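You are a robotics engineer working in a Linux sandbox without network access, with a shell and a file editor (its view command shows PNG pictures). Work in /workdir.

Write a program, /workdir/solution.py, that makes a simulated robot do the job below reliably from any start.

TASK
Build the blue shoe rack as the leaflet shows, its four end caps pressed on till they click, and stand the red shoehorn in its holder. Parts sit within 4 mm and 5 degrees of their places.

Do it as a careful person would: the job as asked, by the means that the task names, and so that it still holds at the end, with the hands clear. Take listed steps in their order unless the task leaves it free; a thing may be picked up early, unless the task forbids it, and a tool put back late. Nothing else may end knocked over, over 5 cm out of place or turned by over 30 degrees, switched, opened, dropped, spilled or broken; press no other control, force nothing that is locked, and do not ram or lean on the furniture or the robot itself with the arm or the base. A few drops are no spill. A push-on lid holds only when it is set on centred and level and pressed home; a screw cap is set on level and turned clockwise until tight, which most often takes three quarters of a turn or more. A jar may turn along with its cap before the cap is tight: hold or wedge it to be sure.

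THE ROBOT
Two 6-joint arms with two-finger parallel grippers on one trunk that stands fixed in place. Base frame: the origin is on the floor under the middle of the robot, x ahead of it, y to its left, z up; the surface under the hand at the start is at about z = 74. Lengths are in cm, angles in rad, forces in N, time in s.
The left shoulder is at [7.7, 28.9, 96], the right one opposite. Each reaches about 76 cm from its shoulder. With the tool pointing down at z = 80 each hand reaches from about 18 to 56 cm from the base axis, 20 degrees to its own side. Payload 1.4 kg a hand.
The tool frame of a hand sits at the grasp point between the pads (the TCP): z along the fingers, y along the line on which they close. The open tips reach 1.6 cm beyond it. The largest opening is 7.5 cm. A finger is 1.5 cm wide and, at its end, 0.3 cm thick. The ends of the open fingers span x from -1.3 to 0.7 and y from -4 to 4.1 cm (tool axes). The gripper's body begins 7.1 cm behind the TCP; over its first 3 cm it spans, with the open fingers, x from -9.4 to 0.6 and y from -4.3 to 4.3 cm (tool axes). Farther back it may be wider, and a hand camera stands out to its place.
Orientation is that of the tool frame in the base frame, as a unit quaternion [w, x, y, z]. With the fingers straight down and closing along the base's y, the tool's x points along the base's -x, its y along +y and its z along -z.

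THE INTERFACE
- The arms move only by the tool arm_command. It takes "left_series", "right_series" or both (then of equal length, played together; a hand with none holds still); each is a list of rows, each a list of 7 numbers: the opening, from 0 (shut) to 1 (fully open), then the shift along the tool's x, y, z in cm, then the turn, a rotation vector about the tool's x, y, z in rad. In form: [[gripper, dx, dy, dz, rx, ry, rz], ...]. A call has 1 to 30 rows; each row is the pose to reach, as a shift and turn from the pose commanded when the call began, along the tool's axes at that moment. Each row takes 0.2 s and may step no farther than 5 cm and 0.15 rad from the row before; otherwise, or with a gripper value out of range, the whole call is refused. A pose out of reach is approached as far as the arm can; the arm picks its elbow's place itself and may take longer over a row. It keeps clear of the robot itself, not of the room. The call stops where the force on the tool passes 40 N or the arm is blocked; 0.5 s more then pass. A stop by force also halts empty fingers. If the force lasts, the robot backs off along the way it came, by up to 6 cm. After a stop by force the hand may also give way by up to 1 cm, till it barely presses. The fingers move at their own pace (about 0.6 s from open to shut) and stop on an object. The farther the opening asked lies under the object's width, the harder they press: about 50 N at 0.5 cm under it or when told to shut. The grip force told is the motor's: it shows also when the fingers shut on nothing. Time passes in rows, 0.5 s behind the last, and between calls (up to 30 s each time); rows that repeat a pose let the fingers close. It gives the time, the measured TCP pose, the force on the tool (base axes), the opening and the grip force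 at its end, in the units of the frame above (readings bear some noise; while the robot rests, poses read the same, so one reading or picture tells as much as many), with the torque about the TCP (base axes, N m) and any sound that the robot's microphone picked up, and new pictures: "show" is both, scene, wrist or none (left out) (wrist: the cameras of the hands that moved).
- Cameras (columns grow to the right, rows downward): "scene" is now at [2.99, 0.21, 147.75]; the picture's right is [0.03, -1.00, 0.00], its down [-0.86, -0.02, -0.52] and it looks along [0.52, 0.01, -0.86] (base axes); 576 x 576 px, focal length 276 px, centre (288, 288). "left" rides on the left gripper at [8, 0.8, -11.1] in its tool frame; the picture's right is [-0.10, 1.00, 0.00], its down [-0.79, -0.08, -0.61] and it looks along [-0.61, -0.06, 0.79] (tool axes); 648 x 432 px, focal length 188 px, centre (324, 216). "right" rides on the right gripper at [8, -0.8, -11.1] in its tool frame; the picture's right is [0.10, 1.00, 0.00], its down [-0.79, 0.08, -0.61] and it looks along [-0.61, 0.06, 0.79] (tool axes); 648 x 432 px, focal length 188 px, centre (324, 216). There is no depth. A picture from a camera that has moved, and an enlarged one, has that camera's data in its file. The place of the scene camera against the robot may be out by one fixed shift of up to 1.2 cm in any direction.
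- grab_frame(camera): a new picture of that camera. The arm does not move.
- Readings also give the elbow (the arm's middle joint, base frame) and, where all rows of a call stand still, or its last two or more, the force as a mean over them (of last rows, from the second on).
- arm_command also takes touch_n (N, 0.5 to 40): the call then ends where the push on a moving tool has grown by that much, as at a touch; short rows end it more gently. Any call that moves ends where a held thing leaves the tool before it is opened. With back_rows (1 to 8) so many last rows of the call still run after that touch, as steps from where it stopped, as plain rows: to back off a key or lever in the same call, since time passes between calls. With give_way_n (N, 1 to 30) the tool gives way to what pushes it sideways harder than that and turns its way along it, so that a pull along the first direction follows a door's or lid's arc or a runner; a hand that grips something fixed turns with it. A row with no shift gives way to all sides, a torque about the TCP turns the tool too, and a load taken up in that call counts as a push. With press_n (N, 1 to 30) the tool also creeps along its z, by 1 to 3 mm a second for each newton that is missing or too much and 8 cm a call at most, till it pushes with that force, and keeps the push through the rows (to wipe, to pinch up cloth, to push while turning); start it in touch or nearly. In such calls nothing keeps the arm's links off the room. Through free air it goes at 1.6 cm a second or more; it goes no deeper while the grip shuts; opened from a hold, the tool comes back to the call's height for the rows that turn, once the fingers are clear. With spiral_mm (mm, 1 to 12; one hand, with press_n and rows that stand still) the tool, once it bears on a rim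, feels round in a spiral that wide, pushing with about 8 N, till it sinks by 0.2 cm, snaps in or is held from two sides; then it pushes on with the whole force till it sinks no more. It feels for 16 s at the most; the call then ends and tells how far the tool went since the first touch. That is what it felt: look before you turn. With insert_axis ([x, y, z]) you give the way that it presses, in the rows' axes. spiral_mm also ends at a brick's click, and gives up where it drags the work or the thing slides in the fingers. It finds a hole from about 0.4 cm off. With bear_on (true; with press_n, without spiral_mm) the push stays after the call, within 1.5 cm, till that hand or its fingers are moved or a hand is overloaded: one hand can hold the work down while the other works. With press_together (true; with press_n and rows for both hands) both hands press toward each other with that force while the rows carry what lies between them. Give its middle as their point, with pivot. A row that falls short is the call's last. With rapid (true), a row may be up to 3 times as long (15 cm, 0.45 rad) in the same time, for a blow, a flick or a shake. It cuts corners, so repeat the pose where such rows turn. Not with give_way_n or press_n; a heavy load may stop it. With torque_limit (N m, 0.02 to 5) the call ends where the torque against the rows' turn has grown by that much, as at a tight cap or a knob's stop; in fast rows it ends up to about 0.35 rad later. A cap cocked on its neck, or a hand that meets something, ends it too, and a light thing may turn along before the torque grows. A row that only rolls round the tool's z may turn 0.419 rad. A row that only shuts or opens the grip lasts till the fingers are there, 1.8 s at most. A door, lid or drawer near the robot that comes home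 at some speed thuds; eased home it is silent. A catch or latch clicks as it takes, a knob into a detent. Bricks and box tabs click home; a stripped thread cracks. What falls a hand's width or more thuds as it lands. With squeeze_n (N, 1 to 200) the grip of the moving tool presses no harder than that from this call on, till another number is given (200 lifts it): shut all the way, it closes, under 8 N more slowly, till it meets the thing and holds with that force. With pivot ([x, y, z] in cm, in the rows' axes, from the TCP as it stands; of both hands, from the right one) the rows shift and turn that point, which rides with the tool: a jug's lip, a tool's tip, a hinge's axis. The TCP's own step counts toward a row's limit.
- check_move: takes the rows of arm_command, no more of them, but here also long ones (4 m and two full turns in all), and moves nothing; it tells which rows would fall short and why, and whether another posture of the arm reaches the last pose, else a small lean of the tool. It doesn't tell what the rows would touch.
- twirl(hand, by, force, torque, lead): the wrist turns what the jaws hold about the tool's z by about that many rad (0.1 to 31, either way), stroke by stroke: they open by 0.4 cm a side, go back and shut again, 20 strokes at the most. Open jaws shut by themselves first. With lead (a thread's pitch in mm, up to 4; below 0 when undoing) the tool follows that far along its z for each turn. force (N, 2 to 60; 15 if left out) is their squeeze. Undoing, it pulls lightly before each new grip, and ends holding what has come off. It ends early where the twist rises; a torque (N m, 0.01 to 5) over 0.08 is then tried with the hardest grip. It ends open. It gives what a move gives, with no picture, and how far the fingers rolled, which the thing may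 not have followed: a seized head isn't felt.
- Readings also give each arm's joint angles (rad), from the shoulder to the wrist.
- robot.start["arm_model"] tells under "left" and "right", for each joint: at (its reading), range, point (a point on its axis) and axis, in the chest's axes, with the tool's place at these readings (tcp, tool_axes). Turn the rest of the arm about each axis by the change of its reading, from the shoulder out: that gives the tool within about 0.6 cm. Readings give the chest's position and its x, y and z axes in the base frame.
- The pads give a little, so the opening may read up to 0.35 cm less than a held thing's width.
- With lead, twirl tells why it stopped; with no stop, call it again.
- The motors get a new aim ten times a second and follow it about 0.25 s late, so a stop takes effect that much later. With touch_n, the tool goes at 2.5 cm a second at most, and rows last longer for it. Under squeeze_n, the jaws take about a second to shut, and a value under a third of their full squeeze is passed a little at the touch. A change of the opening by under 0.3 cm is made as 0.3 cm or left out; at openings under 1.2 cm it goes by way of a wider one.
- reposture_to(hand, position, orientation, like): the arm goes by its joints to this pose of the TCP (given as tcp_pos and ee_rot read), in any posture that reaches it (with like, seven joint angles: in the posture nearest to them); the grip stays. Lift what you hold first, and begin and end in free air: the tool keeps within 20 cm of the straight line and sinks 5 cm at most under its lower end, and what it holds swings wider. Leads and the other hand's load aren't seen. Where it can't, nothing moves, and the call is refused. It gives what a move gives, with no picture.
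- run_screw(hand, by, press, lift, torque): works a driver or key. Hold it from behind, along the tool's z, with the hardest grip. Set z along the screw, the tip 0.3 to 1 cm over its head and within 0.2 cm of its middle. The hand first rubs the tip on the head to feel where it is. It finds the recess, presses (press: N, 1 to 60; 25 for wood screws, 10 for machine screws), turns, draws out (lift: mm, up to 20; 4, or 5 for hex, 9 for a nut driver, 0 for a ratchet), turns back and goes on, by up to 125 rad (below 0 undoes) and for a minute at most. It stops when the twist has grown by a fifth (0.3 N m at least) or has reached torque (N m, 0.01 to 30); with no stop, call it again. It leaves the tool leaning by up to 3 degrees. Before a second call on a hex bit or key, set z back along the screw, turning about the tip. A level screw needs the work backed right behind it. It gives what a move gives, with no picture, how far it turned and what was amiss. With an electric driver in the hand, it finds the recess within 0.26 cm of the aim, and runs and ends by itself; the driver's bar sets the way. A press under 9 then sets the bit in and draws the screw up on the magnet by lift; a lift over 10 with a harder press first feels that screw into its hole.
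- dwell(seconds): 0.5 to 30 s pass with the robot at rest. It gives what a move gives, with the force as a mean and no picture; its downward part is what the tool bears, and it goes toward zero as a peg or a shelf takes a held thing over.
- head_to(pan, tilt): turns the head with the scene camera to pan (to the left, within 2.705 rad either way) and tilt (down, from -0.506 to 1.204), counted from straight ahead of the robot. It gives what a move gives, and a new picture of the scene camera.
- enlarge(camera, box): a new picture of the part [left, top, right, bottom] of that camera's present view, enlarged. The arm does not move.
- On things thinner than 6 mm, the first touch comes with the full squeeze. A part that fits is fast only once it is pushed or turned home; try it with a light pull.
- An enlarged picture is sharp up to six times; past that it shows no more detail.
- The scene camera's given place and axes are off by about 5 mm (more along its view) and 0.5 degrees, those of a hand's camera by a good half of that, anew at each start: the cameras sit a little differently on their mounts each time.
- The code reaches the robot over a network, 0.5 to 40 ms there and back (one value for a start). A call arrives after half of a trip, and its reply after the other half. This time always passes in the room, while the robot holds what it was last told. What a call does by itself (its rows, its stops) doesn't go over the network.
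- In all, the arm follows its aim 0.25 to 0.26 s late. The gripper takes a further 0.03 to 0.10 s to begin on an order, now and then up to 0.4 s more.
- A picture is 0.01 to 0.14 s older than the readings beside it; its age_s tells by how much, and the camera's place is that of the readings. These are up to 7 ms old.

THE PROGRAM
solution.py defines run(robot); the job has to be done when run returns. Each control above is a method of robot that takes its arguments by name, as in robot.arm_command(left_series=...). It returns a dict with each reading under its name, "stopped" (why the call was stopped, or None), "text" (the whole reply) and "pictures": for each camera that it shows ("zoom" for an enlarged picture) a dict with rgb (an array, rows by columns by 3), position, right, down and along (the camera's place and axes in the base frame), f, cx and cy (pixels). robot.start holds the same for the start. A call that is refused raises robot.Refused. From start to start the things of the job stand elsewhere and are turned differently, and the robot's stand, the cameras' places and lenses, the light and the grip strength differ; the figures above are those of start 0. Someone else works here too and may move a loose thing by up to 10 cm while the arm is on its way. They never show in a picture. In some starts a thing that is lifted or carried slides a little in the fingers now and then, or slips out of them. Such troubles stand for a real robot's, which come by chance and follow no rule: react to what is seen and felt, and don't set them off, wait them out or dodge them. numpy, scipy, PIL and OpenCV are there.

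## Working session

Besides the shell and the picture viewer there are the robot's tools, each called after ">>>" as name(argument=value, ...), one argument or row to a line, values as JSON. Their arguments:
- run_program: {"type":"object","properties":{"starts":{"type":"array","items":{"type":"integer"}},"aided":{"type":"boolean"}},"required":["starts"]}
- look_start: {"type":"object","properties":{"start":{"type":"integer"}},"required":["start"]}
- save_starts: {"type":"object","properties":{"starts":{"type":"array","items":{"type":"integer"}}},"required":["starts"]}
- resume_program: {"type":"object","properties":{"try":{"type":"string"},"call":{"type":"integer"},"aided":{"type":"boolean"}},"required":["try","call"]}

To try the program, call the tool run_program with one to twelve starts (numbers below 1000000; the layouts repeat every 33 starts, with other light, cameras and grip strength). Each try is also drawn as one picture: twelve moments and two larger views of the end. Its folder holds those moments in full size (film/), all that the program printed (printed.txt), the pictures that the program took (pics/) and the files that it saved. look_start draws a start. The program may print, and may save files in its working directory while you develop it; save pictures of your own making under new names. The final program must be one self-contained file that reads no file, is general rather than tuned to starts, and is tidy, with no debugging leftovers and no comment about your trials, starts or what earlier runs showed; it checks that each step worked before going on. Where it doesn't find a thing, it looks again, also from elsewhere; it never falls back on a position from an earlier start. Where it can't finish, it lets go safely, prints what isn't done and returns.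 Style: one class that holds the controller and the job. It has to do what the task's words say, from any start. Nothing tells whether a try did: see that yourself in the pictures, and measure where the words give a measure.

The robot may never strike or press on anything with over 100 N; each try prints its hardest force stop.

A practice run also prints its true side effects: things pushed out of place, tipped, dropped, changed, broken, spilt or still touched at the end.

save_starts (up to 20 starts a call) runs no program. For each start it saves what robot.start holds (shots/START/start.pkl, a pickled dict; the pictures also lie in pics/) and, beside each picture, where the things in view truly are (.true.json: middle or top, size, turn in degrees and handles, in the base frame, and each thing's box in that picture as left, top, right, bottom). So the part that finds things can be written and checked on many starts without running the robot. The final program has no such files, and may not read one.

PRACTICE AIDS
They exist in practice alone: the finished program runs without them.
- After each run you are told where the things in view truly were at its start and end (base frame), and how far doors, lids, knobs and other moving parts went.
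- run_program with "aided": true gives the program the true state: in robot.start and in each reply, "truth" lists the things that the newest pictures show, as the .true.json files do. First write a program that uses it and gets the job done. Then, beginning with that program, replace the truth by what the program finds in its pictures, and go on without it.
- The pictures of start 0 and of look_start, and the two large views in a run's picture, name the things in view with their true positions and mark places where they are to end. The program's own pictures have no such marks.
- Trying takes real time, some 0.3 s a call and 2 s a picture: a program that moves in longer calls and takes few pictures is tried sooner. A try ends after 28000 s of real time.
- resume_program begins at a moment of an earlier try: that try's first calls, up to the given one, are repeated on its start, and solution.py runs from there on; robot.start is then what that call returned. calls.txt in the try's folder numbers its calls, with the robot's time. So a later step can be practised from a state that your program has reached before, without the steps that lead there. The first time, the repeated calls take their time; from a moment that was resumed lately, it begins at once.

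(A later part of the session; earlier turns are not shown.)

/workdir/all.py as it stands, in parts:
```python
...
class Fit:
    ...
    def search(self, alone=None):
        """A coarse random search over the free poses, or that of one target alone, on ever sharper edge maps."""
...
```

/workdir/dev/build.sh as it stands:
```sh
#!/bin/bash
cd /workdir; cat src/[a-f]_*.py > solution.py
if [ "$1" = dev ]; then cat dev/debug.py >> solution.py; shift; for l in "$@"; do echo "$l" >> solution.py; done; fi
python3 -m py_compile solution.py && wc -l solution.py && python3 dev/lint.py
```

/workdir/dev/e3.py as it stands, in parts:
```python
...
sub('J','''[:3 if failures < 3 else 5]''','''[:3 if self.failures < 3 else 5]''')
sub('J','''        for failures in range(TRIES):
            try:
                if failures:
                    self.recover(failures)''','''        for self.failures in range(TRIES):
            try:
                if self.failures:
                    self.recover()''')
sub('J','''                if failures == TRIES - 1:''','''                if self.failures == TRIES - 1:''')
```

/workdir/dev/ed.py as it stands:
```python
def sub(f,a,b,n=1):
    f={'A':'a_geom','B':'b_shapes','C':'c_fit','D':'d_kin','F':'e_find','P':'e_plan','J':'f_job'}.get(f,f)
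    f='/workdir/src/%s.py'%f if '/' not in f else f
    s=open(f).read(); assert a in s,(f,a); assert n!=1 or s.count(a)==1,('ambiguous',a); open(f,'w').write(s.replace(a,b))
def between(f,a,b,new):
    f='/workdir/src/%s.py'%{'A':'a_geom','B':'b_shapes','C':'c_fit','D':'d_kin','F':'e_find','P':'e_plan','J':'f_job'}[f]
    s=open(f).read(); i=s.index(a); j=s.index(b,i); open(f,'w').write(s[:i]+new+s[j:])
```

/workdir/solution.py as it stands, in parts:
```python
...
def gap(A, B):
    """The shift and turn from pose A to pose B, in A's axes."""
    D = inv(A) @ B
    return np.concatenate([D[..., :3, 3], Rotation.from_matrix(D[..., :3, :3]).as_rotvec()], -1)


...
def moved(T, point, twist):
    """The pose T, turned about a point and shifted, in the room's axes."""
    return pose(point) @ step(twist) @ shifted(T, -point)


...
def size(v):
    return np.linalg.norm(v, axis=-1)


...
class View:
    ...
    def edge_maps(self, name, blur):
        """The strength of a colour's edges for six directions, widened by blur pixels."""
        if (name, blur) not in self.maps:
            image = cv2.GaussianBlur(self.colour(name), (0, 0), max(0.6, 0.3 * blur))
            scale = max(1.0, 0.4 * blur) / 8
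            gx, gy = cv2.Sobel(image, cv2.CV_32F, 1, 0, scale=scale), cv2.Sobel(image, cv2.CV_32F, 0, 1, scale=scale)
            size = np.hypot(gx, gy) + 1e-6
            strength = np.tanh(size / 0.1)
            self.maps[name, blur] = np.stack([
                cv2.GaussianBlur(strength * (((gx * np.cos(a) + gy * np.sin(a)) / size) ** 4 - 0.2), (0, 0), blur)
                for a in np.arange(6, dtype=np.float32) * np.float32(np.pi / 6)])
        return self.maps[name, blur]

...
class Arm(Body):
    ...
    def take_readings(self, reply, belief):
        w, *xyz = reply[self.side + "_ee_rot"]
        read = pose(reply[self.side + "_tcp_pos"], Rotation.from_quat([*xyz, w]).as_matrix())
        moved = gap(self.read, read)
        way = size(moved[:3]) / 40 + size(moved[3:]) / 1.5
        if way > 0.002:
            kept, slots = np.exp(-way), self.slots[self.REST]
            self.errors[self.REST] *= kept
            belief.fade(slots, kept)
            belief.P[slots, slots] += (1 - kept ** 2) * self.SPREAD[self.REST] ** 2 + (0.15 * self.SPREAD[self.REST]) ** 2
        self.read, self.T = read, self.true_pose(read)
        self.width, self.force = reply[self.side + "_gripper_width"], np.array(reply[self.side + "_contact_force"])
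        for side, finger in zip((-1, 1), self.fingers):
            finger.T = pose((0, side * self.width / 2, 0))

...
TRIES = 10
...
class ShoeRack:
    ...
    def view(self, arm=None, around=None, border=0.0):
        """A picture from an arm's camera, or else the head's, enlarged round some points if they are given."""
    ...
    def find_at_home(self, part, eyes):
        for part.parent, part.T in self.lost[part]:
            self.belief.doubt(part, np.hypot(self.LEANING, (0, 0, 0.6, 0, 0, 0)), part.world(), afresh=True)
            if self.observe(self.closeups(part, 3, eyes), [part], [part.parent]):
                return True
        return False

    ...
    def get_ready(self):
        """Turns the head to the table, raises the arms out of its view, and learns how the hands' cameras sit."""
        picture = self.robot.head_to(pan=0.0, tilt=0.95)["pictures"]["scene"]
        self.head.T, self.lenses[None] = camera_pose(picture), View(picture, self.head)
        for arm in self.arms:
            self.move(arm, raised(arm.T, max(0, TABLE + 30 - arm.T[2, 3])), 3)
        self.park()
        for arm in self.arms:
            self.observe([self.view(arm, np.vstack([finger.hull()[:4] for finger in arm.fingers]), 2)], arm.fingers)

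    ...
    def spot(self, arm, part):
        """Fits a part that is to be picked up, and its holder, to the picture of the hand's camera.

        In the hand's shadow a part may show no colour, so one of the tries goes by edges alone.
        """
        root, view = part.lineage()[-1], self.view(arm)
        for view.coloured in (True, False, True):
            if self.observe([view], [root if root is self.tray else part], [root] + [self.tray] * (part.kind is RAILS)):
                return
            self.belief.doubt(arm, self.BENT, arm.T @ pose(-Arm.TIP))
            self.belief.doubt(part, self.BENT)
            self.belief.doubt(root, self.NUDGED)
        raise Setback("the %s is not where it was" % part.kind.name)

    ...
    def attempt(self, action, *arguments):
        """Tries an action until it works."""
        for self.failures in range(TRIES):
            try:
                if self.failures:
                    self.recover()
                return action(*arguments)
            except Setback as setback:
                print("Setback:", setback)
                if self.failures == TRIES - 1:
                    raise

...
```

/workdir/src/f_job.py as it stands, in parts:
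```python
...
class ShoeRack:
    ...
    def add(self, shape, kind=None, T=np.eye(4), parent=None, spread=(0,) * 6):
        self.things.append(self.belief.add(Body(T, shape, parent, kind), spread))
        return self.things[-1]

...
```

```bash
cd /workdir && grep -h "out of reach" runs/02[89]_*/log.txt | sed -E 's/ +/ /g' | cut -c1-420
```

```text
 4 cmd 17 {} at [ 31.05 12.26 102.5 ] lag [ 0.01 -0.01 1.5 ] F [-3.9 2.9 -2.7] w 7.49 None | left hand out of reach, approached as far as the arm can: row 13 (row 13: joint 4 at its end (1 is at the shoulder); short by 0.5 cm and 0.0 rad)
 7 cmd 16 {} at [ 24.65 -48.11 103.09] lag [-0.11 0.07 0.91] F [-2.9 2. -2.3] w 7.49 None | right hand out of reach, approached as far as the arm can: row 13 (row 13: joint 4 at its end (1 is at the shoulder); short by 0.4 cm and 0.0 rad)
 4 cmd 17 {} at [ 30.98 13.14 102.72] lag [-0.1 -0.06 1.28] F [-5.5 2.6 -2.6] w 7.5 None | left hand out of reach, approached as far as the arm can: row 13 (row 13: joint 4 at its end (1 is at the shoulder); short by 0.4 cm and 0.0 rad)
 6 cmd 9 {} at [ 25.83 -9.17 103.2 ] lag [-0.23 -0.26 0.8 ] F [-3.5 -3.7 -3.4] w 7.5 None | right hand out of reach, approached as far as the arm can: row 6 (row 6: joint 4 at its end (1 is at the shoulder); short by 0.3 cm and 0.0 rad)
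 4 cmd 16 {} at [ 30.14 14.7 103.05] lag [-0.21 0.12 0.95] F [-3.8 2.9 -3.4] w 7.49 None | left hand out of reach, approached as far as the arm can: row 13 (row 13: joint 4 at its end (1 is at the shoulder); short by 0.4 cm and 0.0 rad)
 7 cmd 17 {} at [ 31.75 -10.48 102.1 ] lag [-0.08 -0.08 1.9 ] F [-4.5 -4.1 -4.4] w 7.49 None | right hand out of reach, approached as far as the arm can: row 12 (row 12: joint 4 at its end (1 is at the shoulder); short by 0.5 cm and 0.0 rad)
 4 cmd 16 {} at [ 29.65 15.68 103.19] lag [-0.14 0.02 0.81] F [-4.3 1.2 -4.1] w 7.49 None | left hand out of reach, approached as far as the arm can: row 13 (row 13: joint 4 at its end (1 is at the shoulder); short by 0.3 cm and 0.0 rad)
 8 cmd 16 {} at [ 26.46 -45.9 103.25] lag [-0.13 0.07 0.75] F [-4.2 2.1 -3.2] w 7.49 None | right hand out of reach, approached as far as the arm can: row 14 (row 14: joint 4 at its end (1 is at the shoulder); short by 0.7 cm and 0.0 rad)
 4 cmd 17 {} at [ 31.92 11.8 102.55] lag [-0.85 0.51 1.45] F [-5.5 3. -4.6] w 7.5 None | left hand out of reach, approached as far as the arm can: row 13 (row 13: joint 4 at its end (1 is at the shoulder); short by 0.5 cm and 0.0 rad)
 6 cmd 10 {} at [ 29.91 -14.99 103.07] lag [-0. 0.06 0.93] F [-3.8 -1.9 -3.4] w 7.5 None | right hand out of reach, approached as far as the arm can: row 7 (row 7: joint 4 at its end (1 is at the shoulder); short by 0.4 cm and 0.0 rad)
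 3 cmd 7 {} at [ 26.57 45.45 103.39] lag [-0.02 -0.01 0.61] F [-2.7 -1.7 -3.6] w 7.51 None | left hand out of reach, approached as far as the arm can: row 5 (row 5: joint 4 at its end (1 is at the shoulder); short by 0.5 cm and 0.0 rad)
 6 cmd 16 {} at [ 30.96 -14.14 102.86] lag [-0.69 -0.37 1.14] F [-3.9 -2.6 -3.2] w 7.51 None | right hand out of reach, approached as far as the arm can: row 13 (row 13: joint 4 at its end (1 is at the shoulder); short by 0.5 cm and 0.0 rad)
 3 cmd 8 {} at [ 25.31 10.51 103.4 ] lag [-0.08 0.08 0.6 ] F [-4.1 2.8 -3.2] w 7.5 None | left hand out of reach, approached as far as the arm can: row 6 (row 6: joint 4 at its end (1 is at the shoulder); short by 0.6 cm and 0.0 rad)
 5 cmd 10 {} at [ 30.06 -14.64 103.06] lag [-0.06 -0.05 0.94] F [-3.9 -2.8 -3. ] w 7.5 None | right hand out of reach, approached as far as the arm can: row 7 (row 7: joint 4 at its end (1 is at the shoulder); short by 0.5 cm and 0.0 rad)
 4 cmd 16 {} at [ 31.66 23.96 103.33] lag [-0.13 -0.02 0.67] F [-4.2 0.8 -2.5] w 7.49 None | left hand out of reach, approached as far as the arm can: row 13 (row 13: joint 4 at its end (1 is at the shoulder); short by 0.3 cm and 0.0 rad)
 6 cmd 7 {} at [ 25.85 -8.64 103.05] lag [-0. -0.04 0.95] F [-3.5 -2.5 -2.5] w 7.49 None | right hand out of reach, approached as far as the arm can: row 4 (row 4: joint 4 at its end (1 is at the shoulder); short by 0.5 cm and 0.0 rad)
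 248 cmd 5 {} at [29.05 9.47 76.18] lag [ 0. -0.07 0.03] F [-0.5 -1. 0.1] w 3.56 None | left hand out of reach, approached as far as the arm can: row 1 (row 1: the arm can't take that pose from this posture; short by 0.0 cm and 0.052 rad)
 4 cmd 11 {} at [ 29.98 15.87 103.19] lag [-0.6 0.31 0.81] F [ 0.5 -0.4 -0.6] w 7.49 None | left hand out of reach, approached as far as the arm can: row 9 (row 9: joint 4 at its end (1 is at the shoulder); short by 0.7 cm and 0.0 rad)
 7 cmd 17 {} at [ 31.05 -13. 102.67] lag [-0.09 0.01 1.33] F [-4. -2.8 -2.7] w 7.49 None | right hand out of reach, approached as far as the arm can: row 13 (row 13: joint 4 at its end (1 is at the shoulder); short by 0.5 cm and 0.0 rad)
 4 cmd 16 {} at [ 30.14 14.57 103.1 ] lag [-0.1 0.04 0.9 ] F [-4. 1.6 -2.5] w 7.5 None | left hand out of reach, approached as far as the arm can: row 13 (row 13: joint 4 at its end (1 is at the shoulder); short by 0.4 cm and 0.0 rad)
 6 cmd 8 {} at [ 30.55 -13.49 102.84] lag [-0.07 -0.05 1.16] F [-4.9 -2.6 -3.1] w 7.5 None | right hand out of reach, approached as far as the arm can: row 4 (row 4: joint 4 at its end (1 is at the shoulder); short by 0.3 cm and 0.0 rad)
 4 cmd 16 {} at [ 30.67 13.31 102.79] lag [-0.04 0.03 1.21] F [-2.4 1.8 -2.3] w 7.5 None | left hand out of reach, approached as far as the arm can: row 13 (row 13: joint 4 at its end (1 is at the shoulder); short by 0.7 cm and 0.0 rad)
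 6 cmd 10 {} at [ 26.8 -5.83 102.36] lag [-0.03 -0.01 1.64] F [-2.8 -3.7 -3.1] w 7.5 None | right hand out of reach, approached as far as the arm can: row 5 (row 5: joint 4 at its end (1 is at the shoulder); short by 0.4 cm and 0.0 rad)
 3 cmd 8 {} at [ 30.97 13.75 102.88] lag [-0.78 0.42 1.12] F [-4.8 2.8 -3.7] w 7.49 None | left hand out of reach, approached as far as the arm can: row 5 (row 5: joint 4 at its end (1 is at the shoulder); short by 0.5 cm and 0.0 rad)
 6 cmd 16 {} at [ 30.59 -13.69 102.94] lag [-0.08 -0.01 1.06] F [-4.6 -2.4 -2.8] w 7.49 None | right hand out of reach, approached as far as the arm can: row 13 (row 13: joint 4 at its end (1 is at the shoulder); short by 0.6 cm and 0.0 rad)
 4 cmd 17 {} at [ 31.01 13.09 102.69] lag [-0.13 -0.01 1.31] F [-5.3 2.7 -2.6] w 7.5 None | left hand out of reach, approached as far as the arm can: row 13 (row 13: joint 4 at its end (1 is at the shoulder); short by 0.4 cm and 0.0 rad)
 6 cmd 9 {} at [ 25.87 -9.2 103.17] lag [-0.27 -0.23 0.83] F [-2.8 -2.9 -2.9] w 7.5 None | right hand out of reach, approached as far as the arm can: row 6 (row 6: joint 4 at its end (1 is at the shoulder); short by 0.3 cm and 0.0 rad)
 843 cmd 24 {} at [ 40.12 -24.4 95.14] lag [ 9.32 12.43 8.34] F [ 3.3 -8.7 -0.7] w 2.53 None | left hand out of reach, approached as far as the arm can: row 6 (row 6: the arm would meet the other arm; short by 0.4 cm and 0.0 rad)
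 5 cmd 16 {} at [ 28.19 42.79 103.22] lag [-0.03 -0.06 0.78] F [ 0.7 -0.2 0.4] w 7.5 None | left hand out of reach, approached as far as the arm can: row 14 (row 14: joint 4 at its end (1 is at the shoulder); short by 0.7 cm and 0.0 rad)
 8 cmd 16 {} at [ 23.31 -49.31 103.25] lag [-0.03 0.15 0.75] F [-2.3 3.6 -1.6] w 7.5 None | right hand out of reach, approached as far as the arm can: row 14 (row 14: joint 4 at its end (1 is at the shoulder); short by 0.7 cm and 0.0 rad)
 4 cmd 18 {} at [ 32. 9.38 101.78] lag [ 0.01 -0.02 2.22] F [ 1.9 -2.4 1.1] w 7.5 None | left hand out of reach, approached as far as the arm can: row 12 (row 12: joint 4 at its end (1 is at the shoulder); short by 0.6 cm and 0.0 rad)
 6 cmd 11 {} at [ 24.48 -47.89 103.39] lag [-0.06 0.03 0.61] F [-3.5 3. -2.6] w 7.5 None | right hand out of reach, approached as far as the arm can: row 9 (row 9: joint 4 at its end (1 is at the shoulder); short by 0.6 cm and 0.0 rad)
 4 cmd 16 {} at [ 33.35 21.55 102.99] lag [-0.12 -0.01 1.01] F [-4.6 0.6 -2.4] w 7.5 None | left hand out of reach, approached as far as the arm can: row 13 (row 13: joint 4 at its end (1 is at the shoulder); short by 0.6 cm and 0.0 rad)
 7 cmd 17 {} at [ 26.88 -4.18 101.97] lag [0.08 0.01 2.03] F [2.3 3.6 2.2] w 7.5 None | right hand out of reach, approached as far as the arm can: row 12 (row 12: joint 4 at its end (1 is at the shoulder); short by 0.6 cm and 0.0 rad)
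 2 cmd 5 {} at [ 25.57 47.28 103.47] lag [-0.09 -0.08 0.53] F [-4.9 -2.2 -2. ] w 7.5 None | left hand out of reach, approached as far as the arm can: row 3 (row 3: joint 4 at its end (1 is at the shoulder); short by 0.6 cm and 0.0 rad)
 5 cmd 17 {} at [ 31.95 -10.28 101.99] lag [-0.06 0.03 2.01] F [4.3 2.7 2.3] w 7.5 None | right hand out of reach, approached as far as the arm can: row 12 (row 12: joint 4 at its end (1 is at the shoulder); short by 0.7 cm and 0.0 rad)
 4 cmd 17 {} at [ 31.26 12.32 102.49] lag [-0.13 0.11 1.51] F [-4.3 3. -3. ] w 7.49 None | left hand out of reach, approached as far as the arm can: row 13 (row 13: joint 4 at its end (1 is at the shoulder); short by 0.6 cm and 0.0 rad)
 8 cmd 17 {} at [ 31.34 -11.65 102.51] lag [-0.03 -0.01 1.49] F [1.2 0.5 1.7] w 7.49 None | right hand out of reach, approached as far as the arm can: row 13 (row 13: joint 4 at its end (1 is at the shoulder); short by 0.6 cm and 0.0 rad)
 4 cmd 17 {} at [ 31.25 12.26 102.55] lag [-0.03 -0.01 1.45] F [-3.9 1.5 -2.5] w 7.5 None | left hand out of reach, approached as far as the arm can: row 13 (row 13: joint 4 at its end (1 is at the shoulder); short by 0.6 cm and 0.0 rad)
 7 cmd 17 {} at [ 31.44 -12.19 102.55] lag [-0.44 -0.21 1.45] F [-5.2 -3.6 -3.4] w 7.5 None | right hand out of reach, approached as far as the arm can: row 13 (row 13: joint 4 at its end (1 is at the shoulder); short by 0.4 cm and 0.0 rad)
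 3 cmd 9 {} at [ 32.29 23.34 103.19] lag [-0.26 0.01 0.81] F [-4. 0.3 -3.1] w 7.5 None | left hand out of reach, approached as far as the arm can: row 7 (row 7: joint 4 at its end (1 is at the shoulder); short by 0.6 cm and 0.0 rad)
 6 cmd 16 {} at [ 26.55 -6.89 102.6 ] lag [-0.1 -0.08 1.4 ] F [-3.1 -2.8 -2.9] w 7.5 None | right hand out of reach, approached as far as the arm can: row 12 (row 12: joint 4 at its end (1 is at the shoulder); short by 0.4 cm and 0.0 rad)
 3 cmd 12 {} at [ 31.1 12.4 102.65] lag [-0.13 -0.03 1.35] F [ 1.6 -1.8 0.2] w 7.5 None | left hand out of reach, approached as far as the arm can: row 8 (row 8: joint 4 at its end (1 is at the shoulder); short by 0.6 cm and 0.0 rad)
 6 cmd 16 {} at [ 30.79 -13.32 102.9 ] lag [-0.23 -0.04 1.1 ] F [0.3 0.1 1.2] w 7.5 None | right hand out of reach, approached as far as the arm can: row 13 (row 13: joint 4 at its end (1 is at the shoulder); short by 0.7 cm and 0.0 rad)
 4 cmd 16 {} at [ 30.96 12.67 102.61] lag [-0.07 -0.01 1.39] F [-4.1 2.7 -3.2] w 7.51 None | left hand out of reach, approached as far as the arm can: row 12 (row 12: joint 4 at its end (1 is at the shoulder); short by 0.5 cm and 0.0 rad)
 7 cmd 17 {} at [ 26.59 -6.61 102.62] lag [-0.02 -0.01 1.38] F [-3.7 -4.2 -3.6] w 7.51 None | right hand out of reach, approached as far as the arm can: row 13 (row 13: joint 4 at its end (1 is at the shoulder); short by 0.6 cm and 0.0 rad)
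 2 cmd 6 {} at [ 28.96 16.72 103.37] lag [-0.02 0.04 0.63] F [-3.7 2. -3.8] w 7.49 None | left hand out of reach, approached as far as the arm can: row 4 (row 4: joint 4 at its end (1 is at the shoulder); short by 0.6 cm and 0.0 rad)
 5 cmd 18 {} at [ 32.05 -9.74 101.82] lag [-0.04 -0.05 2.18] F [-4.8 -2.9 -2.9] w 7.49 None | right hand out of reach, approached as far as the arm can: row 12 (row 12: joint 4 at its end (1 is at the shoulder); short by 0.6 cm and 0.0 rad)
 4 cmd 18 {} at [ 32.08 9.78 101.8 ] lag [ 0.03 -0.02 2.2 ] F [-1.1 0.1 0. ] w 7.5 None | left hand out of reach, approached as far as the arm can: row 12 (row 12: joint 4 at its end (1 is at the shoulder); short by 0.6 cm and 0.0 rad)
 6 cmd 11 {} at [ 25.58 -47.26 103.4 ] lag [-0.09 0.03 0.6 ] F [-4.4 2.6 -3.1] w 7.5 None | right hand out of reach, approached as far as the arm can: row 9 (row 9: joint 4 at its end (1 is at the shoulder); short by 0.6 cm and 0.0 rad)
```

```bash
cd /workdir && python3 - <<'E'
import glob,re
seen=set();full=set()
for d in sorted(glob.glob('/workdir/runs/0*_start*')):
    try: L=open(d+'/log.txt').read().split('\n')
    except: continue
    n=0;forced=False;out=[]
    for l in L:
        if ' pick Plan' in l: n+=1; forced=False
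        if 'FORCED DROP' in l: forced=True
        m=re.search(r'^ *(\d+) +!! Setback the (.*) slipped',l)
        if m and (m[1],m[2],n,forced) not in out: out.append((m[1],m[2],n,forced))
    if n>=18: full.add(d.split('start')[1])
    if out: print(d[14:],n,' '.join('%s:%s#%d%s'%(t,k,i,'F'*f) for t,k,i,f in out))
print(len(full))
E
```

```text
019_start1 15 18:rail#3
020_start10 14 758:side frame#12
020_start19 14 167:rail#3
020_start5 16 804:side frame#14
021_start3 13 631:side frame#10
022_start16 4 172:post#2F
023_start19 22 753:side frame#11 1270:rail#19
024_start10 24 174:foot#2 252:foot#4
024_start33 24 369:rail#6 1425:rail#21
025_start35 25 251:rail#4 458:side frame#8F 1446:rail#22 1558:rail#24
025_start37 22 193:rail#3F 702:side frame#11F
025_start38 17 103:side frame#1F 342:rail#6F
025_start39 30 119:side frame#1F 317:rail#5F 1385:rail#21F
025_start41 26 106:side frame#1F 452:rail#7F 1683:rail#22F
025_start42 26 110:side frame#1F 333:rail#6F 1455:rail#22F
025_start44 14 275:rail#4F
025_start45 24 109:side frame#1F 320:rail#5F 1468:rail#22F
025_start52 22 201:rail#3F 730:side frame#11F 1280:rail#19F
025_start67 24 122:side frame#1F 296:rail#5F 1418:rail#21F 1539:rail#23
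025_start73 23 212:rail#3F 753:side frame#11F 1540:rail#21F
025_start79 24 128:side frame#1F 350:rail#6F 1466:rail#22F
027_start35 16 261:rail#4F 318:rail#5 684:side frame#9F
027_start37 26 204:rail#3F 724:side frame#11F 1518:rail#22F
027_start38 29 106:side frame#1F 392:rail#6F 1713:rail#25F
027_start39 24 116:side frame#1F 321:rail#5F 1371:rail#20F
027_start44 16 276:rail#4F 818:side frame#12F
027_start52 26 189:rail#3F 685:side frame#11F 1436:rail#22F
027_start73 25 196:rail#3F 318:rail#5 909:side frame#12F 1538:rail#20F
027_start79 25 120:side frame#1F 303:rail#5F 1396:rail#21F
028_start99 23 328:rail#5
029_start147 24 211:foot#3
61
```

```bash
cd /workdir/dev && cat > e93.py <<'E'
from ed import *
sub('J','TABLE + 30 - arm.T[2, 3]','TABLE + 27 - arm.T[2, 3]')
sub('J','''        for view.coloured in (True, False, True):
''','''        for coloured in (True, False, True):
            view.coloured = coloured
''')
sub('J','''        for part.parent, part.T in self.lost[part]:
''','''        for home in self.lost[part]:
            part.parent, part.T = home
''')
sub('J','''        for self.failures in range(TRIES):
            try:
                if self.failures:
''','''        for failures in range(TRIES):
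            self.failures = failures
            try:
                if failures:
''')
sub('J','if self.failures == TRIES - 1:','if failures == TRIES - 1:')
sub('C','''            size = np.hypot(gx, gy) + 1e-6
            strength = np.tanh(size / 0.1)''','''            slope = np.hypot(gx, gy) + 1e-6
            strength = np.tanh(slope / 0.1)''')
sub('C','np.sin(a)) / size) ** 4','np.sin(a)) / slope) ** 4')
sub('D','''        moved = gap(self.read, read)
        way = size(moved[:3]) / 40 + size(moved[3:]) / 1.5''','''        change = gap(self.read, read)
        way = size(change[:3]) / 40 + size(change[3:]) / 1.5''')
E
PYTHONPATH=. python3 e93.py && cd .. && dev/build.sh && python3 -m pyflakes solution.py; grep -n -i -E "truth|debug|trial[^s]|start [0-9]|open\(" solution.py
```

```text
2025 solution.py
unused: [] long lines: []
python3.13: No module named pyflakes
```

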